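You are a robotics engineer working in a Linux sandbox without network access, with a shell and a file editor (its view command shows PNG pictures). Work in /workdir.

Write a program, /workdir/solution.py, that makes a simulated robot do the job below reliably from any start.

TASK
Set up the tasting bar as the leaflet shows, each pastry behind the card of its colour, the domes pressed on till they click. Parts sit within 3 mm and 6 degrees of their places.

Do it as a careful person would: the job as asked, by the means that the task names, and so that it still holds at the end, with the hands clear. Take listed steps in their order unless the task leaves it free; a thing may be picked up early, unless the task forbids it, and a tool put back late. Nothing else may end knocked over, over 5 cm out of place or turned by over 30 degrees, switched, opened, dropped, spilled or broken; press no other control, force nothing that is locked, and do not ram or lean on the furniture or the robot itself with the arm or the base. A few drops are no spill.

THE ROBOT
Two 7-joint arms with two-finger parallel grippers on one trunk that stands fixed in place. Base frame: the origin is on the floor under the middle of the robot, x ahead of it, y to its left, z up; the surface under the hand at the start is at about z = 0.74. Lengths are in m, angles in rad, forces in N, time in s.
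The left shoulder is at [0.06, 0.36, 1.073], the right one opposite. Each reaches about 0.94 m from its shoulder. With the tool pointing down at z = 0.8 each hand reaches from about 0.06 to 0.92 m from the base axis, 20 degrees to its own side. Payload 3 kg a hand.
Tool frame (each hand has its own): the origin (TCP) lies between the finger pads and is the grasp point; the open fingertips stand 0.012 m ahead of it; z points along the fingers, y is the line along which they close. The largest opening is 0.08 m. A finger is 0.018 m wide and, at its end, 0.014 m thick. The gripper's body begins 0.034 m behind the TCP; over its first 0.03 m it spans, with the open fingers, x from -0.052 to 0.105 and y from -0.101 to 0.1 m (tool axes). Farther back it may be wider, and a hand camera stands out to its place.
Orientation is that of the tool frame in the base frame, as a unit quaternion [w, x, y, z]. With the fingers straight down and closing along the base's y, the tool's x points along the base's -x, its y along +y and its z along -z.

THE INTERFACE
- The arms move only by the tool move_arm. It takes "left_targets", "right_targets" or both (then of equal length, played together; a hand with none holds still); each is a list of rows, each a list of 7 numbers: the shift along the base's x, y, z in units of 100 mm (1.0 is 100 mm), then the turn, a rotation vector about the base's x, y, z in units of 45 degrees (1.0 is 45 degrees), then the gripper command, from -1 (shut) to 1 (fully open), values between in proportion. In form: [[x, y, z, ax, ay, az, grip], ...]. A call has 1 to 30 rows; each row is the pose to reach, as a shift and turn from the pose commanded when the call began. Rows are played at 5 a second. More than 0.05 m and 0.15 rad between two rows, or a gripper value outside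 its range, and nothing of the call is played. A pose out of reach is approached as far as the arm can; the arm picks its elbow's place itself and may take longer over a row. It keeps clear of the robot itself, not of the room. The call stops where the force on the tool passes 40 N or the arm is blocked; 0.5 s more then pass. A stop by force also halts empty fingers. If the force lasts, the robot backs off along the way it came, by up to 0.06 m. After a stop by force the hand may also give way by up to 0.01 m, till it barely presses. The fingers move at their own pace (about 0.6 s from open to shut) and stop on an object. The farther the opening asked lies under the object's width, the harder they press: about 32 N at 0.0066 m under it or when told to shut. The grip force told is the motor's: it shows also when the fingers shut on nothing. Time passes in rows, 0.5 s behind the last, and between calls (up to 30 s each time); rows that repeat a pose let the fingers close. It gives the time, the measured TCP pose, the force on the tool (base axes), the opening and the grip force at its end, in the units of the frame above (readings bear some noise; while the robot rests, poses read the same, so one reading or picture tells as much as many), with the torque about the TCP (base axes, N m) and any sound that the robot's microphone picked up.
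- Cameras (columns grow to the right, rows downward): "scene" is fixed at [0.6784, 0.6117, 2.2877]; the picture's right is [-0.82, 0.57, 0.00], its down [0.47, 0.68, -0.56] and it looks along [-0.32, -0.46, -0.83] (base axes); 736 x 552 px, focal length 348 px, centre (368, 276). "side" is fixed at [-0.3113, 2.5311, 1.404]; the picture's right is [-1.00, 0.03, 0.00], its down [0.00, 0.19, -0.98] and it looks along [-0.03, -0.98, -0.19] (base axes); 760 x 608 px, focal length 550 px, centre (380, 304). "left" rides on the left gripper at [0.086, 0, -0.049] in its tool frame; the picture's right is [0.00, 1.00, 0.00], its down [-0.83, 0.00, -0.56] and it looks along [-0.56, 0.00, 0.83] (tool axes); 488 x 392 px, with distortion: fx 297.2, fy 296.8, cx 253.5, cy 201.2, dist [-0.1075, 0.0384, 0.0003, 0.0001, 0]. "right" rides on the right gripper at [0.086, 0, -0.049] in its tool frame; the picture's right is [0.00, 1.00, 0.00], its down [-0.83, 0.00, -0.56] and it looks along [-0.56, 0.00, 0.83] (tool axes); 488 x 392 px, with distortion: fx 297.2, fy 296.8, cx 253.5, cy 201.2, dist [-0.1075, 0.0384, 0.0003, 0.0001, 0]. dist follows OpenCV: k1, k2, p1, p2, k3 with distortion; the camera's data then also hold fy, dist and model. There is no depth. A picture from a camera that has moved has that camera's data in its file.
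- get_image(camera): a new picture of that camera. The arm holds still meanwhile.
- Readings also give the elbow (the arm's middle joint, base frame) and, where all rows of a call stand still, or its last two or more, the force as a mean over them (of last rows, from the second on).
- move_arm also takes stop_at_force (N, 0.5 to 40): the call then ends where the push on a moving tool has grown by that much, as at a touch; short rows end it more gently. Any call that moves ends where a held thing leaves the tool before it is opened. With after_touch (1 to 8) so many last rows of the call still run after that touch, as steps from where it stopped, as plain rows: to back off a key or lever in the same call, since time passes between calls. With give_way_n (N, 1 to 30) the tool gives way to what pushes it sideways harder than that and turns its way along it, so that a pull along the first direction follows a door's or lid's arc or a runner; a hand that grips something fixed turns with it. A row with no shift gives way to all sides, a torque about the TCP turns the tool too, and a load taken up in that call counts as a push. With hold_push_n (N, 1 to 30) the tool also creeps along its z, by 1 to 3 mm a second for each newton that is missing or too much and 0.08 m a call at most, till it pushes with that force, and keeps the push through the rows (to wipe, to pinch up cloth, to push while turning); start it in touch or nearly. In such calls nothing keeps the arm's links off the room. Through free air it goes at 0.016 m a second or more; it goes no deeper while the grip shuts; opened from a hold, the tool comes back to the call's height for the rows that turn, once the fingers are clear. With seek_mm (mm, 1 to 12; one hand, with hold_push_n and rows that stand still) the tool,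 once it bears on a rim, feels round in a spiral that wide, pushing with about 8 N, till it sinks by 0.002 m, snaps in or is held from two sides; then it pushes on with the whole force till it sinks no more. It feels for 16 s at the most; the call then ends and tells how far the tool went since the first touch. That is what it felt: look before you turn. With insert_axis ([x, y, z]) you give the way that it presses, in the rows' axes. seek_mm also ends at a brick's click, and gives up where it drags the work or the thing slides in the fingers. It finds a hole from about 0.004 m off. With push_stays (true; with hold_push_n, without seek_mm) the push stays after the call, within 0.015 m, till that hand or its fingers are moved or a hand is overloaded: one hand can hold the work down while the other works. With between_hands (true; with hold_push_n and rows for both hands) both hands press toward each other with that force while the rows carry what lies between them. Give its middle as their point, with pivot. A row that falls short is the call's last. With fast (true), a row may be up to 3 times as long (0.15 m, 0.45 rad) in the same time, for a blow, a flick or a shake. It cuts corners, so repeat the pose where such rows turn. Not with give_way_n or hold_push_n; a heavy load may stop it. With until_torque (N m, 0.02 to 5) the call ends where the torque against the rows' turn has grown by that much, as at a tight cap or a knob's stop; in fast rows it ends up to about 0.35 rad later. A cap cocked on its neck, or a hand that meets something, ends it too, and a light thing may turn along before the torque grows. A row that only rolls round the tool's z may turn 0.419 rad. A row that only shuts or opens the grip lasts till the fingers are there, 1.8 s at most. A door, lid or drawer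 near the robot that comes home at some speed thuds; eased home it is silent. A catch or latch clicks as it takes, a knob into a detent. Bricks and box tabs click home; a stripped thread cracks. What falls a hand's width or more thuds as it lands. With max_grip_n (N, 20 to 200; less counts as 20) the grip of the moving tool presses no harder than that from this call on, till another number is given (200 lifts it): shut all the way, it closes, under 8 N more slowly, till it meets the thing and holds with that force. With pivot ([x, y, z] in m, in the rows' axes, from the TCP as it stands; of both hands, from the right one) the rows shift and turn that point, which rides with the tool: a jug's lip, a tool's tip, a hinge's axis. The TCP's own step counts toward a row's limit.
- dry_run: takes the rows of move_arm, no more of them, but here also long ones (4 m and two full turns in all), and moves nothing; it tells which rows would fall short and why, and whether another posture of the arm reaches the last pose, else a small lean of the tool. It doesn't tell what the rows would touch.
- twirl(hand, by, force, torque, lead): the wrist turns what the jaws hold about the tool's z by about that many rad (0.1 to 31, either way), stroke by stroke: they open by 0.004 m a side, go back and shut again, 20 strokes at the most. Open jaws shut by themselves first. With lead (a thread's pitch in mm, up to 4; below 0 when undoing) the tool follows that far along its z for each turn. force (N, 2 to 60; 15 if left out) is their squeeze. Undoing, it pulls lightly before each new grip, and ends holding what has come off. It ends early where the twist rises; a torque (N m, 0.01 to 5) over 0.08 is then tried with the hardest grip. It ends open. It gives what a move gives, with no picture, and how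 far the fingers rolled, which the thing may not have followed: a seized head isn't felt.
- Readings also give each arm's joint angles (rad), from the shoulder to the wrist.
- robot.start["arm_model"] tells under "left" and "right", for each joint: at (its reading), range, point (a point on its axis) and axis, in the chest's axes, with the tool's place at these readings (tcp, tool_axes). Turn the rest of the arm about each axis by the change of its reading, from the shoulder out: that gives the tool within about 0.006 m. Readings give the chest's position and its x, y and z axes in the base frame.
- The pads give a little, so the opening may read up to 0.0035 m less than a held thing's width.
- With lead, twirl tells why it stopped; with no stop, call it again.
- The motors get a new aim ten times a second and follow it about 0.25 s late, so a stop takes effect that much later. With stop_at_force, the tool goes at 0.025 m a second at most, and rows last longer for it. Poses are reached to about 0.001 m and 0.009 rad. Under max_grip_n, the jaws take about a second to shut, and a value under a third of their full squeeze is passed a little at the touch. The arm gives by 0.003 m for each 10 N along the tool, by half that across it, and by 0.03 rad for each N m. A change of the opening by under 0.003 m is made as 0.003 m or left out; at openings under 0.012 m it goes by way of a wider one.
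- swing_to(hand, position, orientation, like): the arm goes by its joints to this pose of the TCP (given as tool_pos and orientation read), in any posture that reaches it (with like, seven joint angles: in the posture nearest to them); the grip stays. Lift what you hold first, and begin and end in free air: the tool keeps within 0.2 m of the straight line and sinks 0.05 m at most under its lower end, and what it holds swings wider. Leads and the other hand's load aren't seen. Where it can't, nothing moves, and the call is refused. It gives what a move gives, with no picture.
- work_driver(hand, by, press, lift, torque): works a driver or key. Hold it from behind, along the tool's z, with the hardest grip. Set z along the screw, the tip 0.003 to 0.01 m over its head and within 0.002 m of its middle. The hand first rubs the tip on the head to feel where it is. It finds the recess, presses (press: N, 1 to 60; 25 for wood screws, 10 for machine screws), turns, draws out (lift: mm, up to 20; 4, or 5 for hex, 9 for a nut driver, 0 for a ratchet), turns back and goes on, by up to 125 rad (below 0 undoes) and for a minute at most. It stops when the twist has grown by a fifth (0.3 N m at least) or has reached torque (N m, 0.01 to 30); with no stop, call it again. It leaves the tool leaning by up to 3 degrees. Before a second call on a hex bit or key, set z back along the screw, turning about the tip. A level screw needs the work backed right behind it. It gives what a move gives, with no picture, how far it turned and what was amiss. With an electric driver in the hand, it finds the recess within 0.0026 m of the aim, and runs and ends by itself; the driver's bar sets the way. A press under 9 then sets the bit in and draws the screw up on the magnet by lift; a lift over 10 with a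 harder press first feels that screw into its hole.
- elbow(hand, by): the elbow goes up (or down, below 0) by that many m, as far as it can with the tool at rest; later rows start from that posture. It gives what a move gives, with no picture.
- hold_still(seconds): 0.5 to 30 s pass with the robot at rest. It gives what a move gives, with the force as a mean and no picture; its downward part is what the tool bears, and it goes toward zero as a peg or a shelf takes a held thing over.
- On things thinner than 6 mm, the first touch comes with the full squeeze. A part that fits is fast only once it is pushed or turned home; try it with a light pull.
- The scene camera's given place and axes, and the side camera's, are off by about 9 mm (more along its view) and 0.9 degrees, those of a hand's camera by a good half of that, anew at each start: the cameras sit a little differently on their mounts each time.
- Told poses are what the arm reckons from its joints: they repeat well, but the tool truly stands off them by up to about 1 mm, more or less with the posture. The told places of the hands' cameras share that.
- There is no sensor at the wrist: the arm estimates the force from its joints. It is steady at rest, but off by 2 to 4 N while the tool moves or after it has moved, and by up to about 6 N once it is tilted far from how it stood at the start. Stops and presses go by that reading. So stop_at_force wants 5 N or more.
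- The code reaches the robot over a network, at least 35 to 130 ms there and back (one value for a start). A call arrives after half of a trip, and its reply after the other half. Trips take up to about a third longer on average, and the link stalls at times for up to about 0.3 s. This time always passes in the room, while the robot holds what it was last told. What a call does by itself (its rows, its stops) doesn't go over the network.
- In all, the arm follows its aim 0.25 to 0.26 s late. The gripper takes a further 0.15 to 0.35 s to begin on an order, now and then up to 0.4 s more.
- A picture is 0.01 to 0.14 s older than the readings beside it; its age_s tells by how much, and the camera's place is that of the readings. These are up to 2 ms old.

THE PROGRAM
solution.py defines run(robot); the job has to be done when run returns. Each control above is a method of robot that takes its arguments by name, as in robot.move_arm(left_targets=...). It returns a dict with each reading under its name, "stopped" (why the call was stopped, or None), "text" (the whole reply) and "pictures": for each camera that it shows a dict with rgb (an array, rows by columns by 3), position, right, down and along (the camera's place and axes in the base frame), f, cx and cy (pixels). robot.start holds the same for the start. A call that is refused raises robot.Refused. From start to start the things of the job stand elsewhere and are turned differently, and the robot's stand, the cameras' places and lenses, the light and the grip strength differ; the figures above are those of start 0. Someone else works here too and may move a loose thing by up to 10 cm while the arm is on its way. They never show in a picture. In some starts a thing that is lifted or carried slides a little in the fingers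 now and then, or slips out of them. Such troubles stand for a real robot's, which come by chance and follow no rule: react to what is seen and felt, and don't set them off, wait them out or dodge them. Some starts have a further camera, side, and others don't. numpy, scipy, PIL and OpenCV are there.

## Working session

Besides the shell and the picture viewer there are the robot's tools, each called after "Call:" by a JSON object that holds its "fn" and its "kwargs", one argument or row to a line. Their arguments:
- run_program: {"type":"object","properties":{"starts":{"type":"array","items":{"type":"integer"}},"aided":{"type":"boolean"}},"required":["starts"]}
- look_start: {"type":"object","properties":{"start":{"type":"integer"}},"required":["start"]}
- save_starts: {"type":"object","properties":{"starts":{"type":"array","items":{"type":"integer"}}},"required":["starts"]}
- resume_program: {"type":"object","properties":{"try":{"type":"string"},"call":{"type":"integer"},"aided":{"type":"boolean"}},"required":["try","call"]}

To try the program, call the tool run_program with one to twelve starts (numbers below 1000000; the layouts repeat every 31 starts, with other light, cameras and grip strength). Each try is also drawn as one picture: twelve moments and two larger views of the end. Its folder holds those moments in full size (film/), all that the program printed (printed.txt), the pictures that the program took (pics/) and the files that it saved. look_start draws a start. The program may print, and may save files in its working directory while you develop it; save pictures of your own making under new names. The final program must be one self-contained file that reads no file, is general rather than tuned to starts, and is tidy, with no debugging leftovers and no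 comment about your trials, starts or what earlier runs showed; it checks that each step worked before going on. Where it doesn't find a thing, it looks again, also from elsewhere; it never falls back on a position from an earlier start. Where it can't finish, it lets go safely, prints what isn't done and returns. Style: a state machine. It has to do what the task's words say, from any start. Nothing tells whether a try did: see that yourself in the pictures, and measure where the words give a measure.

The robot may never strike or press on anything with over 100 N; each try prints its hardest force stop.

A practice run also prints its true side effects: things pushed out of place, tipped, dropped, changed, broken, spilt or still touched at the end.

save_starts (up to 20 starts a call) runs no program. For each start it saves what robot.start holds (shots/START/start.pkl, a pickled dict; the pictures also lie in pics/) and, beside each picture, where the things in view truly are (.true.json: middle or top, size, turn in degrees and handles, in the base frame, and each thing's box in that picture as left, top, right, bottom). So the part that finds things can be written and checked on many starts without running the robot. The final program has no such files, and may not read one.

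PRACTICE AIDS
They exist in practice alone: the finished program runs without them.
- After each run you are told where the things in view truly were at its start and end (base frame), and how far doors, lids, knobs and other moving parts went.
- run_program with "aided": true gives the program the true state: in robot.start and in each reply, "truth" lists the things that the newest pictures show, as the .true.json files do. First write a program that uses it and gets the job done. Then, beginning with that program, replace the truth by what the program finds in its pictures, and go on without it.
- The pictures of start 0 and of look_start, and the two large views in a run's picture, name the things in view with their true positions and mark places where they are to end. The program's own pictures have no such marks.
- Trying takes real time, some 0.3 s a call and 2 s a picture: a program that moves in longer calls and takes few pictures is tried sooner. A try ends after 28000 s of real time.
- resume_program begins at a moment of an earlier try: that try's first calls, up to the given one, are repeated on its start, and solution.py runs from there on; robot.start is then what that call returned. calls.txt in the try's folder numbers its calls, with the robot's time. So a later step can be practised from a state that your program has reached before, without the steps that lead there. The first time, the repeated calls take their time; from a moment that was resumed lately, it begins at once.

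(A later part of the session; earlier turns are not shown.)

```bash
cd /workdir && cat dev/src/25_looks.py dev/src/30_scene.py
```

```text
# ---------------------------------------------------------------- the loose parts
# Tints are (log red/green, log green/blue, log lightness) against the table top.

PASTRY_TINTS = {'green': (-0.35, 0.35, -0.29), 'yellow': (0.05, 0.51, 0.0),
                'purple': (0.18, -0.58, -0.24), 'brown': (0.18, 0.07, -0.68)}
GLAZE_TINT = (0.22, 0.34, -0.27)
OFF_TEAL = np.array([1.0, -0.6, -0.4])
OFF_CARD = {'green': (1, -0.8, 0), 'yellow': (-0.3, -0.3, 1), 'purple': (0, 1, -0.8), 'brown': LIGHTER}
FLAVOUR_TESTS = {
    'green': lambda view: (view.red < -0.17) & (view.yellow > 0.15),
    'yellow': lambda view: (view.yellow > 0.42) & (np.abs(view.red - 0.04) < 0.12),
    'purple': lambda view: (view.yellow < -0.22) & (view.red > 0.0),
    'brown': lambda view: (view.red > 0.08) & (np.abs(view.yellow - 0.06) < 0.1) & (view.light < -0.45)}


def tint_colour(tint):
    log = np.array([tint[0], 0.0, -tint[1]])
    return np.exp(log - log.mean() + tint[2])


def is_white(view):
    return (view.red < -0.035) & (view.yellow < -0.03) & (view.red > -0.2) & (view.light > -0.6)


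def is_teal(view):
    return (view.red < -0.25) & (view.yellow < 0.08)


def is_black(view):
    return (view.light < -1.0) & (view.red < 0.1)


def is_brass(view):
    return (view.yellow > 0.25) & (view.red > -0.08) & (view.red < 0.15) & (view.light < -0.15)


def is_glaze(view):
    return (view.red > 0.13) & (view.yellow > 0.2) & (view.yellow < 0.5)


def is_dark_spot(view):
    return (view.light < cv2.blur(view.light, (31, 31)) - 0.15) & (view.red > 0.0) & (np.abs(view.yellow - 0.12) < 0.18)


def is_wood(view):
    return (view.red > -0.05) & (view.yellow > -0.06) & (view.light > -1.0)


# A grip: the opening to come with, the height of the fingertips over the part's underside, the tool's yaw to the
# part, the grasp point's shift along the tool's x, and a cost.
Grip = namedtuple('Grip', 'opening tips yaw shift cost', defaults=(0.0, 0.0, 0.0))


class Part:
    """A loose part of the bar. Its frame stands in the middle of its underside."""
    name = ''
    half, radius, height = (0.0, 0.0), 0.0, 0.0
    stands_at = 0.0         # its underside over the table where it is laid out
    seated_at = 0.0         # its underside over the table in its place on the board
    sunk = 0.0              # how deep it sits in that place
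    drop = 0.0              # how far over that place it has to be let go
    yaw_step = 0.0          # of the search; 0 for round parts
    grips = ()
    width = 0.0             # between the fingers
    grip_force = 200.0
    is_soft = False         # a soft part is held between fingers that only just touch it
    flip_cost = 0.0         # of setting it down with its back to the front

    def __init__(self, flavour=None):
        self.flavour = flavour
        self.frame = None   # None while it isn't known where it is
        self.seat = None    # its place on the board, once it is there

    def __str__(self):
        return f'{self.flavour} {self.name}' if self.flavour else self.name

    def solids(self, frame):
        return [Solid(frame, self.half, self.radius, 0.0, self.height)]

    def patches(self):
        raise NotImplementedError

    def outline(self, eye):
        raise NotImplementedError

    def held_outline(self, eye):
        return self.outline(eye)

    def sunk_outline(self, eye):
        """What shows of the outline where the part sits in a well, a slot or a holder."""
        outline = self.outline(eye)
        return outline[outline[:, 2] > self.sunk]


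class Cup(Part):
    name, radius, height, seated_at, sunk = 'cup', 0.026, 0.02, 0.022, 0.008
    grips, width, grip_force = [Grip(0.068, 0.011)], 0.051, 20.0
    BODY = revolved([(0.0238, 0), (0.0258, 0.003), (0.0258, 0.02)])

    def patches(self):
        return [Patch(is_white, 0.02, (0, 0), 0.026, 0.01)]

    def outline(self, eye):
        if unit(eye)[2] > 0.93:
            return np.vstack([edge_ring((0, 0, 0.0197), 0.026, 48, OFF_WHITE), edge_ring((0, 0, 0.0197), 0.0233, 48, -OFF_WHITE)])
        return silhouette(self.BODY, eye, 80, OFF_WHITE)


class Pastry(Part):
    name, radius, height, stands_at, seated_at, sunk = 'pastry', 0.0195, 0.0244, 0.004, 0.027, 0.015
    grips, drop = [Grip(0.056, 0.011), Grip(0.046, 0.011, cost=1.0)], 0.006
    width, grip_force, is_soft = 0.0365, 20.0, True
    BODY = revolved([(0.0165, 0), (0.0191, 0.0042), (0.0191, 0.0202), (0.0143, 0.0244)])

    def patches(self):
        dough = FLAVOUR_TESTS[self.flavour]
        return [Patch(is_glaze, 0.024, (0, 0), 0.008, 0.008),
                Patch(lambda view: dough(view) | is_glaze(view), 0.022, (0, 0), 0.019, 0.008),
                Patch(lambda view: ~dough(view), 0.024, (0, 0), 0.009, 0.008)]

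    def outline(self, eye, squeeze=1.0):
        dough = tint_colour(PASTRY_TINTS[self.flavour])
        glaze = edge_ring((0, 0, self.height), 0.009, 50, unit(dough - tint_colour(GLAZE_TINT)))
        glaze[:, 1] *= squeeze
        return np.vstack([glaze, silhouette(self.BODY * [1, squeeze, 1], eye, 50, unit(dough.mean() - dough))])

    def held_outline(self, eye):
        return self.outline(eye, 0.94)


class Dome(Part):
    name, radius, height, seated_at, sunk = 'dome', 0.0295, 0.04, 0.038, 0.005
    grips, width = [Grip(0.04, 0.029)], 0.0145
    KNOB = revolved([(0.0074, 0.03), (0.0074, 0.039), (0.0065, 0.04)])

    def solids(self, frame):
        return [Solid(frame, self.half, self.radius, 0.0, 0.025), Solid(frame, self.half, 0.0075, 0.025, self.height)]

    def patches(self):
        return [Patch(is_teal, 0.035, (0, 0), 0.008, 0.008)]

    def outline(self, eye):
        knob = silhouette(self.KNOB, eye, 60, OFF_TEAL)
        return knob[(knob[:, 2] > 0.0301) | (knob[:, 3:5] @ unit(eye[:2]) < 0.3 * np.linalg.norm(knob[:, 3:5], axis=1))]


class Card(Part):
    name, half, height, stands_at, seated_at, sunk = 'card', (0.025, 0.0015), 0.036, 0.01, 0.018, 0.012
    yaw_step, grip_force, flip_cost = 10 * DEG, 20.0, 20.0
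    grips, width = [Grip(0.064, 0.0155, yaw=90 * DEG)], 0.05
    SHEET = corners((-0.025, 0.025), (-0.0015, 0.0015), (0, 0.036))

    def patches(self):
        test = is_dark_spot if self.flavour == 'brown' else FLAVOUR_TESTS[self.flavour]
        return [Patch(test, 0.032, (0.023, 0), 0.003, 0.012)]

    def outline(self, eye):
        return silhouette(self.SHEET, eye, 100, np.array(OFF_CARD[self.flavour]))


class Pot(Part):
    name, radius, height, seated_at, sunk = 'toothpick pot', 0.017, 0.066, 0.016, 0.014
    grips, width = [Grip(0.056, 0.031)], 0.033
    BODY = revolved([(0.0153, 0), (0.0168, 0.002), (0.0168, 0.046)])

    def patches(self):
        return [Patch(is_brass, z, (0, 0), 0.016, 0.01) for z in (0.018, 0.034)]

    def outline(self, eye):
        return silhouette(self.BODY, eye, 80, np.array([0.0, -1.0, 1.0]))


class Rod(Part):
    name, radius, height, stands_at, seated_at, sunk = 'rod', 0.008, 0.131, 0.008, 0.014, 0.016
    grips, width = [Grip(0.04, 0.1)], 0.015
    SHAFT = revolved([(0.0077, 0.017), (0.0077, 0.1185)])

    def solids(self, frame):
        return [Solid(frame, self.half, 0.004, 0.0, self.height), Solid(frame, self.half, self.radius, 0.017, 0.119)]

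    def patches(self):
        return [Patch(is_black, z, (0, 0), 0.007, 0.008) for z in (0.03, 0.065, 0.1)]

    def outline(self, eye):
        return silhouette(self.SHAFT, eye, 120, LIGHTER)


class Sign(Part):
    name, half, height, seated_at, sunk, yaw_step = 'sign', (0.12, 0.009), 0.045, 0.133, 0.012, 4 * DEG
    width = 0.018
    grips = [Grip(opening, tips, shift=shift, cost=cost + 20 * shift) for shift in (0.046, 0.055, 0.064, 0.073)
             for opening, tips, cost in ((0.04, 0.025, 0.0), (0.028, 0.029, 2.0))]
    BLOCK = corners((-0.12, 0.12), (-0.009, 0.009), (0, 0.045))

    def patches(self):
        return [Patch(is_teal, 0.04, (0.12, 0.009), 0, 0.015)]

    def outline(self, eye):
        return silhouette(self.BLOCK, eye, 240, OFF_TEAL)

    def sunk_outline(self, eye):
        return self.outline(eye)


class Seat:
    """A place on the board, and the places that have to be filled before it."""
    cost = 0.0

    def __init__(self, kind, x, y, flavour=None, needs=()):
        self.kind, self.flavour, self.needs = kind, flavour, needs
        self.frame = upright((x, y, kind.seated_at))
        self.depth = kind.sunk - kind.drop      # how far the part is brought in before it is let go

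    def __str__(self):
        return str(self.kind(self.flavour))

    def takes(self, part):
        return isinstance(part, self.kind) and part.flavour == self.flavour

    def release_frame(self, board):
        return board @ self.frame @ Frame(self.kind.drop * UP)


class Spot:
    """A place off the board where a part can be set down for a while."""

    def __init__(self, frame, depth=0.0, cost=0.0):
        self.frame, self.depth, self.cost = frame, depth, cost

    def release_frame(self, board):
        return self.frame


def list_seats():
    """The places in the order of the leaflet's steps."""
    cups = [Seat(Cup, x, WELL_Y) for x in WELL_X]
    pastries = [Seat(Pastry, x, WELL_Y, flavour, [cup]) for x, flavour, cup in zip(WELL_X, FLAVOURS, cups)]
    domes = [Seat(Dome, x, WELL_Y, needs=[pastry]) for x, pastry in zip(WELL_X, pastries)]
    cards = [Seat(Card, x, SLOT_Y, flavour) for x, flavour in zip(WELL_X, FLAVOURS)]
    rods = [Seat(Rod, x, HOLE_Y) for x in HOLE_X]
    return cups + pastries + domes + cards + [Seat(Pot, POT_WELL_X, WELL_Y)] + rods + [Seat(Sign, 0.0, HOLE_Y, needs=rods)]


# ---------------------------------------------------------------- where everything is

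Holder = namedtuple('Holder', 'kind margin half_width height')
HOLDERS = (Holder(Pastry, 0.045, 0.036, 0.009), Holder(Card, 0.045, 0.016, 0.023), Holder(Rod, 0.022, 0.018, 0.025))
LEAST_MERIT = 0.3
SEAT_TOLERANCE = 0.004


class Scene:
    """What is known about the things on the table."""

    def __init__(self):
        self.board = self.leaflet = None
        self.holders = {}
        self.seats = list_seats()
        self.parts = ([Sign(), Pot()] + [Cup() for _ in WELL_X] + [Pastry(flavour) for flavour in FLAVOURS]
                      + [Dome() for _ in WELL_X] + [Rod() for _ in HOLE_X] + [Card(flavour) for flavour in FLAVOURS])
        self.trodden = []       # places where things have stood, which are surely on the table
        self.mistaken = []      # (part, place) where a closer look did not find it

    # ---- the board

    def move_board(self, frame):
        self.board = frame
        for part in self.parts:
            if part.seat:
                self.put(part, part.seat)

    def put(self, part, seat):
        part.seat, part.frame = seat, self.board @ seat.frame

    def is_filled(self, seat):
        return any(part.seat is seat for part in self.parts)

    def is_covered(self, seat):
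        return any(seat in part.seat.needs for part in self.parts if part.seat)

    def open_seats(self):
        return [seat for seat in self.seats if not self.is_filled(seat) and all(map(self.is_filled, seat.needs))]

    def on_board(self, place):
        return bool(np.all(np.abs(self.board.local(place)[:2]) < BOARD_HALF))

    def measure_board(self, view, seat, load=()):
        """Fits the board to one view, most exactly at this seat; the load's solids hide a part of it."""
        view = view.without([*load, *self.part_solids()])
        return fit_body([view], board_outline, self.board, (0.004, 0.004, 0, 0, 0, 0.01), about=self.board @ seat.frame)

    def find_board_again(self, views):
        views = [view.without(self.part_solids()) for view in views]
        guesses = [self.board] + [like(found, self.board) for found in [spot_board(views)] if found]
        fits = [fit_body(views, board_outline, guess, (0.01, 0.01, 0, 0, 0, 0.05), (6, 3, 2)) for guess in guesses]
        self.move_board(max(fits, key=lambda fit: fit.count).frame)

    # ---- what is in the way

    def furniture(self):
        """The board, the leaflet with its stand, and the tray, rack and stand that the parts are laid out in."""
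        solids = list(self.holders.values())
        if self.board:
            solids.append(Solid(self.board, BOARD_HALF, 0.0, 0.0, BOARD_TOP))
        if self.leaflet:
            sheet = self.leaflet.moved((0, 0, 0.004, -LEAFLET_LEAN, 0, 0)).moved((0, 0.05, 0, 0, 0, 0))
            solids.append(Solid(sheet, (LEAFLET_HALF, 0.05), 0.002, 0.0, LEAFLET_LENGTH))
        return solids

    def part_solids(self, but=None):
        return [solid for part in self.parts if part.frame and part is not but for solid in part.solids(part.frame)]

    def solids(self, but=None):
        return self.furniture() + self.part_solids(but)

    def lacking(self, parts):
        """The scene as it would be without these parts."""
        scene = copy.copy(self)
        scene.parts = [part for part in self.parts if part not in parts]
        return scene

    def note_holders(self):
        """Infers each holder from the parts that stand in it."""
        for holder in HOLDERS:
            places = [part.frame.origin for part in self.parts if isinstance(part, holder.kind) and part.frame
                      and abs(part.frame.origin[2] - TABLE_Z - part.stands_at) < 0.001]
            old = self.holders.get(holder)
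            if len(places) > 1 and (old is None or old.distance(np.array(places)).max() > 0):
                a, b = max(itertools.combinations(places, 2), key=lambda pair: apart(*pair))
                frame = upright((*(a + b)[:2] / 2, TABLE_Z), math.atan2(b[1] - a[1], b[0] - a[0]))
                self.holders[holder] = Solid(frame, (apart(a, b) / 2 + holder.margin, holder.half_width), 0.0, 0.0, holder.height)

    def home_of(self, part):
        """The spot where the part stands now."""
        is_held_up = part.frame.origin[2] > TABLE_Z + 0.006 and not self.on_board(part.frame.origin)
        return Spot(part.frame, part.sunk if is_held_up else 0.0)

    def free_spots(self, part, count=8):
        """Spots on the table, among the places where things have stood, as far from everything else as can be."""
        hull = cv2.convexHull(np.array(self.trodden, np.float32)[:, :2].copy())
        grid = np.array([p for p in corners(np.arange(*WORK_X, 0.02), np.arange(*WORK_Y, 0.02), [TABLE_Z])
                         if cv2.pointPolygonTest(hull, (p[0], p[1]), False) > 0 and apart(p, (0, 0)) < 0.75])
        room = np.min([solid.distance(grid + 0.008 * UP) for solid in self.solids()], axis=0) - max(part.half)
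        spots = []
        while len(spots) < count and room.max() > part.radius + 0.035:
            best = grid[np.argmax(room)]
            spots.append(Spot(upright(best, self.board.yaw), cost=100 * max(0.0, 0.15 - room.max())))
            room[np.linalg.norm(grid - best, axis=1) < 0.07] = 0.0
        return spots

    # ---- finding parts

    def clear_of(self, view, part, frame):
        """The view without what is hidden by other parts that stand between the camera and this frame."""
        distance = np.linalg.norm(frame((0, 0, part.height)) - view.place)
        return view.without([solid for other in self.parts if other is not part and other.frame and not isinstance(other, Dome)
                             and np.linalg.norm(other.frame((0, 0, other.height)) - view.place) < distance - 0.01
                             for solid in other.solids(other.frame)])

    def measure(self, part, views, frame, reaches=(8, 4, 2)):
        """Fits a standing part near this frame to the nearest views that show it."""
        top = frame((0, 0, 0.6 * part.height))
        near = sorted((view for view in views if view.inside(view.project(top))), key=lambda view: np.linalg.norm(view.place - top))
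        near = [self.clear_of(view, part, frame) for view in near[:4]]
        if not near:
            return Fit(frame, 0.0, 0)
        is_sunk = frame.origin[2] > TABLE_Z + 0.006 and abs(frame.origin[2] - TABLE_Z - BOARD_TOP) > 0.001
        return fit_body(near, part.sunk_outline if is_sunk else part.outline, frame, (0.01, 0.01, 0, 0, 0, part.yaw_step), reaches)

    def could_stand(self, part, frame):
        """Whether the part could be at this frame: on the board or beside it, and clear of the other known things."""
        if self.on_board(frame.origin) != (frame.origin[2] > TABLE_Z + 0.012):
            return False
        below = {seat for own in self.seats if own.takes(part) for need in own.needs for seat in (need, *need.needs)}
        others = self.lacking([other for other in self.parts if other.seat in below]).part_solids(but=part)
        if self.leaflet:
            others.append(Solid(self.leaflet.moved((0, 0.2, 0, 0, 0, 0)), (LEAFLET_HALF, 0.2), 0.0, 0.0, 1.0))
        return all(solid.distance(frame((0, 0, part.height / 2))) > 0.6 * part.radius + 0.002 for solid in others)

    def candidates(self, part, views, level, window=None):
        """Where such parts may stand on this level: (merit, frame), best first."""
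        found = []
        for score, frame in spot(views, part.patches(), level, window, 0.002, part.yaw_step, 0.15, 8):
            if self.could_stand(part, frame):
                fit = self.measure(part, views, frame)
                doubts = sum(str(other) == str(part) and apart(place, frame.origin) < 0.02 for other, place in self.mistaken)
                trust = 1.0 if window else on_table(views, frame) * 0.7 ** doubts
                if fit.count > 12:
                    found.append((fit.share * math.sqrt(score) * trust, like(fit.frame, FACING_ROBOT)))
        return sorted(found, key=lambda entry: -entry[0])

    def find_near(self, part, views, frame, reach):
        """The frame of the part if it stands within reach of this frame and on its level, else None."""
        found = self.candidates(part, views, frame.origin[2], (frame.origin, reach + part.radius + max(part.half) + 0.02))
        found = [(merit / (1 + apart(at.origin, frame.origin) / 0.05), at) for merit, at in found
                 if merit > LEAST_MERIT and apart(at.origin, frame.origin) < reach]
        return like(max(found, key=lambda entry: entry[0])[1], frame) if found else None

    def review(self, views):
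        """Measures the known parts again and forgets those that are not there any more."""
        for part in self.parts:
            if part.seat and not self.is_covered(part.seat):
                fit = self.measure(part, views, part.frame, (4, 2))
                if fit.share < 0.25 or apart(fit.frame.origin, part.frame.origin) > 2 * SEAT_TOLERANCE:
                    part.seat = part.frame = None
            elif part.frame and not part.seat:
                part.frame = self.find_near(part, views, part.frame, 0.015)

    def find_missing(self, views, everywhere):
        """Looks for every part whose place isn't known: where such parts are laid out, or on every level."""
        for _, group in itertools.groupby([part for part in self.parts if not part.frame], key=str):
            group = list(group)
            first = group[0]
            heights = {first.stands_at: 1.0}
            if everywhere:
                heights = {0.0: 0.9, BOARD_TOP: 0.9, first.seated_at + first.sunk * isinstance(first, Dome): 0.9} | heights
            found = sorted(((merit * weight, frame) for height, weight in heights.items()
                            for merit, frame in self.candidates(first, views, TABLE_Z + height)), key=lambda entry: -entry[0])
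            for merit, frame in found:
                if group and merit > LEAST_MERIT and self.could_stand(group[0], frame):
                    self.note_found(group.pop(0), frame)
        self.note_holders()

    def note_found(self, part, frame):
        part.frame = frame
        self.trodden.append(frame.origin)
        for seat in self.open_seats():
            if seat.takes(part) and np.linalg.norm(self.board(seat.frame.origin) - frame.origin) < SEAT_TOLERANCE:
                self.put(part, seat)


FACING_ROBOT = upright((0, 0, 0), -90 * DEG)


def like(frame, other):
    """The frame, or the one turned half round, whichever points more like the other."""
    return frame if frame.axes[:, 0] @ other.axes[:, 0] >= 0 else frame.moved((0, 0, 0, 0, 0, math.pi))


def on_table(views, frame):
    """From 0 to 1: how surely this place is seen from several sides with wood, not the floor, round it."""
    ring = frame(edge_ring((0, 0, 0), 0.06, 24, LIGHTER)[:, :3])
    votes = [sample(is_wood(view).astype(np.float32), pixels)[view.sees(pixels)]
             for view in views for pixels in [view.project(ring)]]
    sides = sum(len(vote) > 12 for vote in votes)
    return min(1.0, np.concatenate(votes).mean() / 0.65) * (1.0 if sides > 1 else 0.8) if sides else 0.0


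def measure_held(view, part, held):
    """Fits a part in the fingers; it may have slid there since it was last seen at `held`."""
    frame = view.tool @ held
    slack = np.array([0.0007, 0.0003, 0.0015, 0, 1 * DEG, 0])
    stayed, *slid = [fit_body([view], part.held_outline, Frame(-down * UP) @ frame, slack, (4, 2), about=view.tool)
                     for down in (0.0, 0.003, 0.006, 0.009, -0.003)]
    slid.append(fit_body([view], part.held_outline, frame, 3 * slack, (16, 8, 4, 2), about=view.tool))
    best = max(slid, key=lambda fit: fit.share)
    return best if best.share > stayed.share + 0.15 else stayed
```

```bash
cd /workdir && cat dev/src/35_reach.py dev/src/40_plan.py; cat dev/none.py dev/build.sh; ls dev dev/src_old
```

```text
# ---------------------------------------------------------------- reach and clearance

FINGERTIP, FINGER_HALF = 0.0124, 0.009
UPPER_ARM, FOREARM, FOREARM_KINK = 0.3266, 0.3928, 12 * DEG
WRIST_BACK, WRIST_ASIDE, WRIST_RADIUS = 0.2104, 0.088, 0.06


def balls(x, y, z, radius):
    """Balls (x, y, z, radius) that fill the shell of a box."""
    lines = [np.linspace(low + radius, high - radius, max(1, math.ceil((high - low - 2 * radius) / (1.7 * radius)) + 1))
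             if high - low > 2 * radius else np.array([(low + high) / 2]) for low, high in (x, y, z)]
    centres = corners(*lines)
    shell = np.any((centres == centres.min(axis=0)) | (centres == centres.max(axis=0)), axis=1)
    return np.c_[centres[shell], np.full(shell.sum(), radius)]


HAND = np.vstack([
    balls((-0.024, 0.024), (-0.106, 0.106), (-0.056, -0.031), 0.0125),
    balls((-0.034, 0.034), (-0.106, 0.106), (-0.12, -0.052), 0.034),
    balls((-0.058, -0.028), (-0.019, 0.019), (-0.088, -0.039), 0.012),
    balls((0.069, 0.112), (-0.02, 0.02), (-0.088, -0.043), 0.011),
    balls((0.03, 0.09), (-0.02, 0.02), (-0.11, -0.07), 0.02),
    balls((-0.075, 0.075), (-0.075, 0.075), (-0.15, -0.1), 0.025),
    balls((-0.048, 0.048), (-0.048, 0.048), (-0.3, -0.12), 0.048)])


def fingers(opening):
    inner = opening / 2
    finger = np.vstack([balls((-FINGER_HALF, FINGER_HALF), (inner, inner + 0.014), (-0.006, FINGERTIP), 0.0035),
                        balls((-0.01, 0.01), (inner + 0.004, inner + 0.02), (-0.02, -0.004), 0.008),
                        balls((-0.011, 0.011), (inner + 0.006, inner + 0.028), (-0.04, -0.016), 0.011)])
    return np.vstack([finger, finger * [1, -1, 1, 1]])


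def load_balls(part, held):
    """Balls round a part that sits at the frame `held` in the tool."""
    x, y = np.add(part.half, part.radius)
    shell = balls((-x, x), (-y, y), (0, part.height), 0.008)
    shell = shell[np.hypot(shell[:, 0], shell[:, 1]) < max(x, y) + (0.0 if part.radius else 1.0)]
    return np.c_[held(shell[:, :3]), shell[:, 3]]


def wrists(arm, poses):
    back = -tool_axes(poses)[:, :, 2]
    on_axis = poses[:, :3] + WRIST_BACK * back
    inward = arm.shoulder - on_axis
    return on_axis + WRIST_ASIDE * unit(inward - back * np.sum(inward * back, axis=1)[:, None])


def ease(arm, poses):
    """How far each pose stays from the arm's limits: 1 or more is easy, 0 or less can't be held."""
    line = wrists(arm, poses) - arm.shoulder
    length, azimuth = np.linalg.norm(line, axis=1), np.arctan2(line[:, 1], line[:, 0])
    at_wrist = np.arccos(np.clip((FOREARM ** 2 + length ** 2 - UPPER_ARM ** 2) / (2 * FOREARM * length), -1, 1))
    forearm_slope = -np.arcsin(line[:, 2] / length) + at_wrist + FOREARM_KINK
    along = tool_axes(poses)[:, :, 2]
    tool_slope = np.arctan2(-along[:, 2], along[:, 0] * np.cos(azimuth) + along[:, 1] * np.sin(azimuth))
    roll = arm.side * (poses[:, 3] - azimuth)
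    return np.min([(0.7165 - length) / 0.02, (length - 0.25) / 0.05, (tool_slope - forearm_slope - 5 * DEG) / (15 * DEG),
                   (roll - arm.yaw_range[0] - 8 * DEG) / (15 * DEG), (arm.yaw_range[1] - 8 * DEG - roll) / (15 * DEG)], axis=0)


def clearance(poses, body, solids, arm=None):
    """The gap, up to 25 mm, between the balls of a body at each pose and the solids or the table.

    With an arm, its wrist and the near end of its forearm count too.
    """
    centres = poses[:, None, :3] + np.einsum('nij,kj->nki', tool_axes(poses), body[:, :3])
    radii = body[:, 3]
    if arm:
        wrist = wrists(arm, poses)[:, None]
        centres = np.hstack([centres, wrist + unit(arm.shoulder - wrist) * np.array([0.0, 0.07, 0.14])[:, None]])
        radii = np.r_[radii, [WRIST_RADIUS] * 3]
    radii = np.broadcast_to(radii, centres.shape[:2])
    bottoms = centres[..., 2] - radii
    gaps = np.minimum(bottoms - TABLE_Z, 0.025)
    span = (centres - radii[..., None]).min(axis=(0, 1)), (centres + radii[..., None]).max(axis=(0, 1))
    for solid in solids:
        low, high = solid.bounds[0] - 0.025, solid.bounds[1] + 0.025
        if np.any(low > span[1]) or np.any(high < span[0]):
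            continue
        near = ((bottoms < high[2]) & (centres[..., 0] + radii > low[0]) & (centres[..., 0] - radii < high[0])
                & (centres[..., 1] + radii > low[1]) & (centres[..., 1] - radii < high[1]))
        gaps[near] = np.minimum(gaps[near], solid.distance(centres[near]) - radii[near])
    return gaps.min(axis=1)


def find_route(arm, start, goal, solids, body):
    """Waypoints from start to goal: up, across at the lowest height that is clear, and down. None if there are none."""
    def pulled_in(pose, pitch_share):
        inward = unit((arm.shoulder - pose[:3]) * [1, 1, 0])
        distance = apart(pose, arm.shoulder)
        return np.r_[pose[:3] + (distance - np.clip(distance, 0.5, 0.66)) * inward, pose[3], pose[4:] * pitch_share]

    def is_clear(waypoints, margin):
        poses = np.array(spaced(waypoints, 0.015, 0.12))
        return ease(arm, poses).min() > least_ease and clearance(poses, body, solids, arm).min() > margin

    ends = np.array([start, goal])
    least_ease = min(0.0, ease(arm, ends).min() - 0.1)
    start_gap, goal_gap = np.minimum(clearance(ends, body, solids, arm) - 0.003, 0.002)
    for lift in (0.0, 0.015, 0.03, 0.05, 0.07, 0.09, 0.12, 0.15, 0.19, 0.24):
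        height = goal[2] + lift
        a, b = raised(start, max(0.0, height - start[2])), raised(goal, lift)
        if not (is_clear([start, a], start_gap) and is_clear([b, goal], goal_gap)):
            break
        for way in ([a, b], [a, raised(b, a[2] - b[2]), b], [a, pulled_in(a, 1), pulled_in(b, 1), b],
                    [a, pulled_in(a, 0), pulled_in(b, 0), b]):
            if is_clear(way, 0.014):
                return way + [goal]
    return None


# ---------------------------------------------------------------- choosing a hand and a grip

PITCHES = np.array([0, 10, -10, 20, -20, 28, 35, 42, 48]) * DEG
LOOK_HEIGHT = 0.06

Hold = namedtuple('Hold', 'cost grip frame')        # frame: the part in the tool's axes
Stance = namedtuple('Stance', 'cost pose flipped')
Plan = namedtuple('Plan', 'cost arm part seat hold pick place')


def holds(part):
    """The ways to hold the part: each of its grips with each pitch of the tool, the cheapest first."""
    found = []
    for grip, pitch in itertools.product(part.grips, PITCHES):
        height = grip.tips + FINGERTIP * math.cos(pitch) + FINGER_HALF * abs(math.sin(pitch))
        tool = tool_frame(pose_at(turn(grip.yaw * UP) @ (-grip.shift, 0, height), grip.yaw, pitch))
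        found.append(Hold(grip.cost + abs(pitch) / (10 * DEG), grip, tool.inverse()))
    return sorted(found, key=lambda hold: hold.cost)


def stances(arm, part, held, frame, opening, solids):
    """The tool poses that have the held part at this frame, in any turn that looks alike, with a cost for tight ones."""
    spins = np.arange(0, 360, 180 if part.yaw_step else 10) * DEG
    axes = frame.axes @ Rotation.from_rotvec(np.outer(spins, UP)).as_matrix() @ held.axes.T
    poses = np.c_[frame.origin - axes @ held.origin, Rotation.from_matrix(axes @ TOOL_DOWN).as_euler('ZYX')]
    poses = np.vstack([poses + [0, 0, 0, turns * 2 * math.pi, 0, 0] for turns in (-1, 0, 1)])
    eases = np.minimum(ease(arm, poses), ease(arm, raised(poses, LOOK_HEIGHT)))
    poses, flipped, eases = poses[eases > 0], np.tile(spins > 0, 3)[eases > 0], eases[eases > 0]
    if not len(poses):
        return []
    hand_gap = np.min([clearance(raised(poses, z), HAND, solids, arm) for z in (0.0, LOOK_HEIGHT)], axis=0)
    hand_gap = np.minimum(hand_gap, clearance(poses, HAND, part.solids(frame)) + 0.006)
    finger_gap = np.min([clearance(raised(poses, z), fingers(opening), solids) for z in (0.0, 0.015, 0.03)], axis=0)
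    costs = (6 * np.clip(1 - hand_gap / 0.02, 0, 1) ** 2 + 6 * np.clip(1 - finger_gap / 0.008, 0, 1) ** 2
             + 3 * np.clip(1 - eases, 0, 1) ** 2)
    usable = (hand_gap > 0.001) & (finger_gap > 0.001)
    return [Stance(*entry) for entry in zip(costs[usable], poses[usable], flipped[usable])]


def release_opening(part):
    return part.width + 0.009


def travel_cost(a, b):
    return 2 * apart(a, b) + 0.5 * abs(a[3] - b[3])


def make_plans(scene, arms, jobs, failed):
    """Yields ways to do one of the jobs, each a part of one kind and its seat; the cheapest first.

    Ways that resemble one of the failed plans cost more.
    """
    def setback(arm, part, pose):
        return 3 * sum(old.arm is arm and old.part is part and np.linalg.norm(old.pick[3:] - pose[3:]) < 25 * DEG for old in failed)

    plans = []
    solids = {part: scene.solids(but=part) for part, _ in jobs}
    for hold in holds(jobs[0][0]):
        plans.sort(key=lambda plan: plan.cost)
        while plans and plans[0].cost < hold.cost + 1.5:
            yield plans.pop(0)
        for arm in arms:
            now, picks, places = arm.pose, {}, {}
            for part, seat in jobs:
                if part not in picks:
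                    picks[part] = [pick._replace(cost=pick.cost + setback(arm, part, pick.pose)) for pick in
                                   stances(arm, part, hold.frame, part.frame, hold.grip.opening, solids[part])]
                if picks[part] and seat not in places:
                    places[seat] = stances(arm, part, hold.frame, seat.release_frame(scene.board),
                                           release_opening(part), solids[part])
                pairs = [Plan(hold.cost + seat.cost + pick.cost + place.cost + part.flip_cost * (pick.flipped != place.flipped)
                              + travel_cost(now, pick.pose) + travel_cost(pick.pose, place.pose),
                              arm, part, seat, hold, pick.pose, place.pose)
                         for pick in picks[part] for place in places[seat]]
                plans += sorted(pairs, key=lambda plan: plan.cost)[:3]
    yield from sorted(plans, key=lambda plan: plan.cost)


def hand_body(opening, part=None, held=None):
    return np.vstack([HAND, fingers(opening)] + ([load_balls(part, held)] if held else []))


def has_routes(scene, plan):
    """Whether the hand finds a clear way to the part, and with it to its seat."""
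    arm, part = plan.arm, plan.part
    return bool(find_route(arm, arm.pose, raised(plan.pick, LOOK_HEIGHT), scene.solids(), hand_body(plan.hold.grip.opening))
                and find_route(arm, raised(plan.pick, 0.03), raised(plan.place, LOOK_HEIGHT), scene.solids(but=part),
                               hand_body(part.width, part, plan.hold.frame)))


def best_plan(scene, arms, jobs, failed):
    plans = itertools.islice(make_plans(scene, arms, jobs, failed), 40) if jobs else ()
    return next((plan for plan in plans if has_routes(scene, plan)), None)


def clearing_plan(scene, arms, jobs, movable, failed):
    """A plan that sets aside a part which is in the way of the jobs, or else brings a job's own part nearer."""
    def set_aside(parts):
        plans = (best_plan(scene, arms, [(part, spot) for spot in scene.free_spots(part)], failed) for part in parts)
        return next(filter(None, plans), None)

    wanted = [part for part, _ in jobs]
    near = sorted((part for part in movable if part not in wanted),
                  key=lambda part: min(apart(part.frame.origin, other.frame.origin) for other in wanted) - part.height)[:4]
    for size in (1, 2, 3):
        for group in itertools.combinations(near, size):
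            plan = best_plan(scene.lacking(group), arms, jobs, failed) and set_aside(group)
            if plan:
                return plan
    return set_aside(part for part in movable if part in wanted)
#!/bin/bash
# build.sh [experiment.py] : src + experiment + logger ; build.sh final : src only
cd /workdir
if [ "$1" = final ]; then cat dev/src/*.py > solution.py; else cat dev/src/*.py $1 dev/logger.py > solution.py; fi
python3 -m py_compile solution.py
dev:
ba.py
base.py
build.sh
exp_a.py
exp_b.py
exp_c.py
exp_common.py
exp_d.py
exp_e.py
exp_survey.py
geo.py
joints.py
logger.py
none.py
pic.py
reach.py
runs.py
rv.py
sheet.py
show.py
slides.py
src
src_old
t_cal.py
t_find.py
t_pad.py
t_plan.py
t_shape.py

dev/src_old:
00_head.py
02_parts.py
05_arm.py
10_view.py
15_edges.py
20_board.py
22_leaflet.py
25_looks.py
50_job_v1.py
```

```bash
cd /workdir && cat dev/logger.py dev/rv.py tmp/sub.py dev/t_plan.py dev/joints.py dev/reach.py dev/slides.py dev/show.py dev/pic.py
```

```text
import pickle as _pk
class _Logged:
    def __init__(s,robot):
        s._r=robot; s.start=robot.start; s.Refused=robot.Refused; s._f=open('log.pkl','wb'); s.n=0; s._put('start',{},robot.start); s.t=0
    def _put(s,name,kw,r):
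        r=dict(r); r['pictures']={c:{k:v for k,v in p.items() if k!='rgb'} for c,p in r.get('pictures',{}).items()}
        s.t=r.get('t',getattr(s,'t',0))
        _pk.dump((s.n,name,kw,r),s._f); s._f.flush()
    def __getattr__(s,name):
        def f(**kw):
            r=getattr(s._r,name)(**kw); s.n+=1; s._put(name,kw,r); return r
        return f
_run=run
def run(robot):
    global LOG,measure_held
    LOG=_Logged(robot); tr=open('trace.txt','w'); notes=[]; mm=lambda v:','.join('%.1f'%(x*1e3) for x in v); fr=open('scenes.pkl','wb')
    def wrapped(name):
        f=getattr(Job,name)
        def g(self):
            n=LOG.n; notes.clear(); r=f(self); p=self.plan
            if name=='choose' and p: notes.append('cost %.0f yaw %.0f>%.0f pitch %.0f %s'%(p.cost,p.pick[3]/DEG,p.place[3]/DEG,p.pick[4]/DEG,type(p.seat).__name__))
            if name=='survey': notes[:]=[x for x in notes if x.startswith('R')]+['missing '+','.join(str(q) for q in self.scene.parts if not q.frame)]
            print(n,'%.0f'%LOG.t,name,'>',r.name,str(self.part).replace(' ','_'),self.arm and self.arm.name[0],*notes,file=tr,flush=True)
            F=lambda f:f and (f.origin,f.axes); sc=self.scene
            _pk.dump(dict(n0=n,n1=LOG.n,state=name,next=r.name,part=self.part and sc.parts.index(self.part),board=F(sc.board),leaflet=F(sc.leaflet),held=F(self.held),goal=self.goal,
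                     seat=sc.seats.index(self.seat) if self.seat in sc.seats else None,parts=[(F(q.frame),q.seat and sc.seats.index(q.seat)) for q in sc.parts],
                     cams={a.name:a.camera and (F(a.camera.seat),a.camera.correction,a.camera.table_tint) for a in self.arms}),fr); fr.flush()
            return r
        setattr(Job,name,g)
    if 'Job' in globals():
        for st in State:
            if st.name!='DONE': wrapped(st.name.lower())
        mb,mh,ms,cb,lo,fa=Scene.measure_board,measure_held,Scene.measure,globals()['calibrate'],Arm.lower,Job.fail
        def mb2(self,view,seat,load=()):
            f=mb(self,view,seat,load); notes.append('B(%s %.2f %d)'%(mm(self.board.local(f.frame(seat.frame.origin))[:2]-seat.frame.origin[:2]),f.share,f.count)); return f
        def mh2(view,part,held):
            f=mh(view,part,held); s=view.tool.inverse()@f.frame; notes.append('H(%s p%.1f %.2f %d)'%(mm((s.origin-held.origin)[::2]),cv2.Rodrigues(s.axes@held.axes.T)[0][1,0]/DEG,f.share,f.count)); return f
        def ms2(self,part,views,frame,reaches=(8,4,2)):
            f=ms(self,part,views,frame,reaches)
            if len(views)==1 and f.share>.3 or part.seat: notes.append('%s(%s %.2f %d)'%('R'+part.name[:2] if part.seat else 'M',mm((f.frame.origin-frame.origin)[:2]),f.share,f.count))
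            return f
        def cb2(views,coarse):
            f=cb(views,coarse); notes.append('Rcal(%.2f %d)'%(f.share,f.count)); return f
        def lo2(self,goal,force,step=0.004):
            h=lo(self,goal,force,step)
            if h>.0012: notes.append('left%.1f'%(h*1e3))
            return h
        def fa2(self,what): notes.append('!!'+what); return fa(self,what)
        Scene.measure_board,measure_held,Scene.measure,Arm.lower,Job.fail=mb2,mh2,ms2,lo2,fa2; globals()['calibrate']=cb2
    _run(LOG)
"Replay helpers for v2 logs: R=Run(name); R.view(n) = View of the get_image call n; R.scene(n) = scene as known before call n; R.state(n)"
import sys; sys.path.insert(0,'/workdir/dev')
from runs import *
G=lib(); globals().update(G)
class Run:
    def __init__(s,run):
        s.run=run; s.d=f'/workdir/runs/{run}'; s.L={}; s.rd={}; s.file={}; rd=None
        fs=iter(sorted([f for f in glob.glob(s.d+'/pics/*.png') if not os.path.basename(f).startswith('000')],key=lambda f:int(os.path.basename(f).split('_')[0])))
        for n,name,kw,r in log(run,False):
            if 'left_tool_pos' in r: rd=r
            s.L[n]=(name,kw,r); s.rd[n]=rd
            if name=='get_image': s.file[n]=next(fs,None)
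        s.S=[]
        with open(s.d+'/scenes.pkl','rb') as f:
            while True:
                try: s.S.append(pickle.load(f))
                except EOFError: break
        s.cams={}
        for h,c in s.S[-1]['cams'].items():
            cam=Camera.__new__(Camera); cam.seat=Frame(*c[0]); cam.correction=c[1]; cam.table_tint=c[2]; s.cams[h]=cam
    def view(s,n):
        name,kw,r=s.L[n]; h=kw['camera']; p=dict(r['pictures'][h]); p['rgb']=cv2.imread(s.file[n])[:,:,::-1].copy()
        return View(p,s.cams[h],s.rd[n][h+'_grip_width'])
    def state(s,n): return next(x for x in s.S if x['n0']<n<=x['n1'])
    def before(s,n): return s.S[max(0,s.S.index(s.state(n))-1)] if False else s.S[max(0,[i for i,x in enumerate(s.S) if x['n0']<n<=x['n1']][0]-1)]
    def scene(s,n,after=False):
        x=s.state(n) if after else s.before(n); sc=Scene(); F=lambda f:f and Frame(*f); sc.board=F(x['board']); sc.leaflet=F(x['leaflet'])
        for p,(f,k) in zip(sc.parts,x['parts']): p.frame=F(f); p.seat=None if k is None else sc.seats[k]
        sc.trodden=[np.array(f[0]) for f,k in s.S[0]['parts'] if f]; sc.note_holders(); return sc
    def looks(s,state=None,kind=None):
        names=[p.name for p in Scene().parts]
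        return [n for n in s.file if n<=s.S[-1]['n1'] and (state is None or s.state(n)['state'] in state) and (kind is None or s.state(n)['part'] is not None and names[s.state(n)['part']] in kind)]
    def truth(s,n,name): return [t for t in s.L[n][2].get('truth',[]) if name in t['name']]
def show(ims,cols,scale=1.0,labels=None): sheet(ims,'/workdir/tmp/a.png',cols,scale,labels or ['']*len(ims))
def sub(f,a,b,n=1):
    import glob
    p=glob.glob('/workdir/dev/src/'+f+'*')[0]; s=open(p).read(); assert s.count(a)>=1,(f,a); assert n==0 or s.count(a)==n,(f,a,s.count(a)); open(p,'w').write(s.replace(a,b))
import sys,time; sys.path.insert(0,'/workdir/dev')
from runs import *
G=lib(); globals().update(G)
scenes=pickle.load(open('/workdir/tmp/scenes.pkl','rb'))
TN={'cup':'cup','pastry':'bak','card':'flav','toothpick pot':'pot','rod':'rod','sign':'tasting sign','dome':'dome'}
class FakeArm(Arm):
    pose=None
def load(s):
    sc=Scene()
    if s in scenes:
        d=scenes[s]; sc.board=upright(*d['board']); sc.leaflet=upright(*d['leaflet'])
        for p,f in zip(sc.parts,d['parts']): p.frame=upright(*f)
    else:
        T=truth(s); B=[t for t in T if 'board' in t['name']][0]; sc.board=upright((*B['centre'][:2],.74),B['yaw']*DEG)
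        for p in sc.parts:
            t=[t for t in T if TN[p.name] in t['name'] and (p.flavour or '') in t['name']]
            if t: T.remove(t[0]); p.frame=like(upright((*t[0]['centre'][:2],.74+p.stands_at),t[0]['yaw']*DEG),FACING_ROBOT)
        c=np.array([p.frame.origin for p in sc.parts if isinstance(p,Card) and p.frame]); sc.leaflet=upright((c[:,0].max()+.05,c[:,1].mean(),.74),-90*DEG)
    sc.trodden=[p.frame.origin for p in sc.parts if p.frame]
    sc.note_holders(); return sc
if __name__=='__main__':
  for s in map(int,sys.argv[1:]) if sys.argv[1:] else range(31):
    sc=load(s); t0=time.time()
    class R: start=pickle.load(open(f'/workdir/shots/{s}/start.pkl','rb'))
    link=Link(R); arms=[FakeArm(link,'left'),FakeArm(link,'right')]
    for a in arms: a.pose=a.park
    o=[]; seats=sc.seats; relays=0
    for kind,group in itertools.groupby(seats,key=lambda s:s.kind):
        group=list(group); line=kind.name[:2]+':'
        while group:
            loose=[p for p in sc.parts if p.frame and not p.seat]
            jobs=[(p,se) for se in group for p in loose if se.takes(p)]
            if not jobs: break
            pl=best_plan(sc,arms,jobs,[])
            if not pl and relays<5: pl=clearing_plan(sc,arms,jobs,[p for p in loose if not isinstance(p,Card)],[]); relays+=1
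            if not pl: line+=' FAIL(%s)'%(','.join({str(j[0])[:3] for j in jobs})); break
            line+=' %s%s'%(pl.arm.name[0],'%d'%round(pl.pick[4]/DEG) if abs(pl.pick[4])>.01 else '')+('[%.0f]'%pl.cost if pl.cost>12 else '')
            if isinstance(pl.seat,Spot): pl.part.frame=pl.seat.frame; line+='<%s %.2f %.2f>'%(pl.part.name[:3],*pl.seat.frame.origin[:2])
            else: sc.put(pl.part,pl.seat); group.remove(pl.seat)
            for a in arms: a.pose=raised(pl.place,.06) if a is pl.arm else a.park
        if '<' in line or 'FAIL' in line or '[' in line: o.append(line)
    print(s,'|'.join(o),'%.0fs'%(time.time()-t0),flush=True)
import sys; sys.path.insert(0,'/workdir/dev')
from runs import *
run=sys.argv[1]; a,b,st=map(int,sys.argv[2:5]); L=log(run,False)
if a==0: 
    m=L[0][3]['arm_model']
    for h in m: print(h,{k:np.round(v,4).tolist() for k,v in m[h].items() if k in ("range","at")})
for n,c,kw,r in L:
    if a<=n<=b and n%st==0 and 'left_tool_pos' in r:
        print(n,*['%s %s e%s @%s'%(h[0],' '.join('%.2f'%x for x in r[h+'_joint angles']),' '.join('%.2f'%x for x in r[h+'_elbow']),' '.join('%.2f'%x for x in r[h+'_tool_pos'])) for h in ('left','right')],sep=' | ')
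"reach.py RUN.. : kinds of dry_run / out-of-reach texts"
import sys,re,collections; sys.path.insert(0,'/workdir/dev')
from runs import *
for run in sys.argv[1:]:
    c=collections.Counter(); ex={}; rd=None
    for n,name,kw,r in log(run,False):
        if 'left_tool_pos' in r: rd=r
        t=r.get('text','')
        if name=='dry_run' and 'every row' not in t or name=='move_arm' and ('out of reach' in t or r['stopped'] and 'as much as was asked' not in r['stopped']):
            h='left' if 'left_targets' in kw else 'right'
            l=t if name=='dry_run' else r['stopped'] or [l for l in t.split('\n') if 'out of reach' in l][0]
            why=tuple(sorted(set(re.findall(r'joint \d at its end|stretched|itself|left the tool|limit|blocked|too near|folded',l))))
            k=(name,h,why); c[k]+=1; ex.setdefault(k,[]).append(n)
            if c[k]==1: print(n,l[:260].replace('\n',' '))
    for k,v in c.items(): print(run,k,v,ex[k][:12])
"slides.py RUN.. : true shifts of held parts (horizontal x, closing y, vertical z in mm; tilt, yaw) against the moment of closing"
import sys; sys.path.insert(0,'/workdir/dev')
from rv import *
TN={'cup':'cup','pastry':'bak','card':'flav','rod':'rod','sign':'tasting sign'}
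for run in sys.argv[1:]:
    R=Run(run); P=Scene().parts; carries=0
    for i,x in enumerate(R.S):
        if x['state']!='grasp' or not x['held'] or P[x['part']].name not in TN: continue
        part=P[x['part']]; end=next((y['n0'] for y in R.S[i+1:] if y['state'] in('release','survey')),x['n1']); base=None; last=np.zeros(3); o=[]; carries+=1; stt=None
        for n in range(x['n1']-2,end+1):
            name,kw,r=R.L[n]
            if name!='move_arm': continue
            h='left' if 'left_targets' in kw else 'right'; tool=Frame(r[h+'_tool_pos'],Rotation.from_quat(np.roll(r[h+'_orientation'],-1)).as_matrix())
            T=[t for t in r.get('truth',[]) if TN[part.name] in t['name'] and (part.flavour or '') in t['name']]
            if not T: continue
            t=min(T,key=lambda t:np.linalg.norm(t['centre']-tool.origin)); ab=upright(tool.origin,tool_pose(tool,0)[3]); p=ab.local(t['centre'])*1e3
            if base is None: base=p
            if np.linalg.norm(p-base-last)>2.2:
                last=p-base; o.append('%d:%s(%.0f,%.0f,%.0f t%s)'%(n,R.state(n)['state'][:3],*last,t['tilt']))
                if np.linalg.norm(last)>25: break
        if o: print(run,part,*o[:4])
    print(run,'carries',carries)
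"show.py RUN a b [truth name] : calls a..b, compact (mm)"
import sys; sys.path.insert(0,'/workdir/dev')
from runs import *
run=sys.argv[1]; L=log(run,False); name=sys.argv[4] if len(sys.argv)>4 else None
mm=lambda v:' '.join('%.1f'%(x*1000) for x in v)
k=0
for n,c,kw,r in L:
    if c=='get_image': k+=1
    if not int(sys.argv[2])<=n<=int(sys.argv[3]) or c=='dry_run': continue
    tr=''
    if name: tr=' | '.join('%s t%s y%s'%(' '.join('%.0f'%(x*1000) for x in t['centre']),t['tilt'],t['yaw']) for t in r.get('truth',[]) if name in t['name'])
    if c=='move_arm':
        h='left' if 'left_targets' in kw else 'right'; rows=kw[h+'_targets']; e=rows[-1]
        print(n,'%.0f'%r['t'],h[0],len(rows),*[v for k_,v in kw.items() if 'targets' not in k_],'d(%.1f %.1f %.1f)'%tuple(np.array(e[:3])*100),'@',mm(r[h+'_tool_pos']),'F',*r[h+'_ft_force'],'w%.1f g%.1f'%(r[h+'_grip_width']*1000,r[h+'_grasp_force']),(r['stopped'] or '').replace('stopped in ','').replace('the ','').replace(' hand','')[:42],r.get('heard') or '',tr)
    else: print(n,c,'#%d'%k if c=='get_image' else '',tr)
"pic.py RUN cols scale call.. : pictures of these calls -> tmp/a.png"
import sys; sys.path.insert(0,'/workdir/dev')
from runs import *
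P={n:p for n,h,p,rd in pics(sys.argv[1])}; ns=[int(a) for a in sys.argv[4:]]
sheet([P[n]['rgb'][:,:,::-1].copy() for n in ns],'/workdir/tmp/a.png',int(sys.argv[2]),float(sys.argv[3]),[str(n) for n in ns])
```

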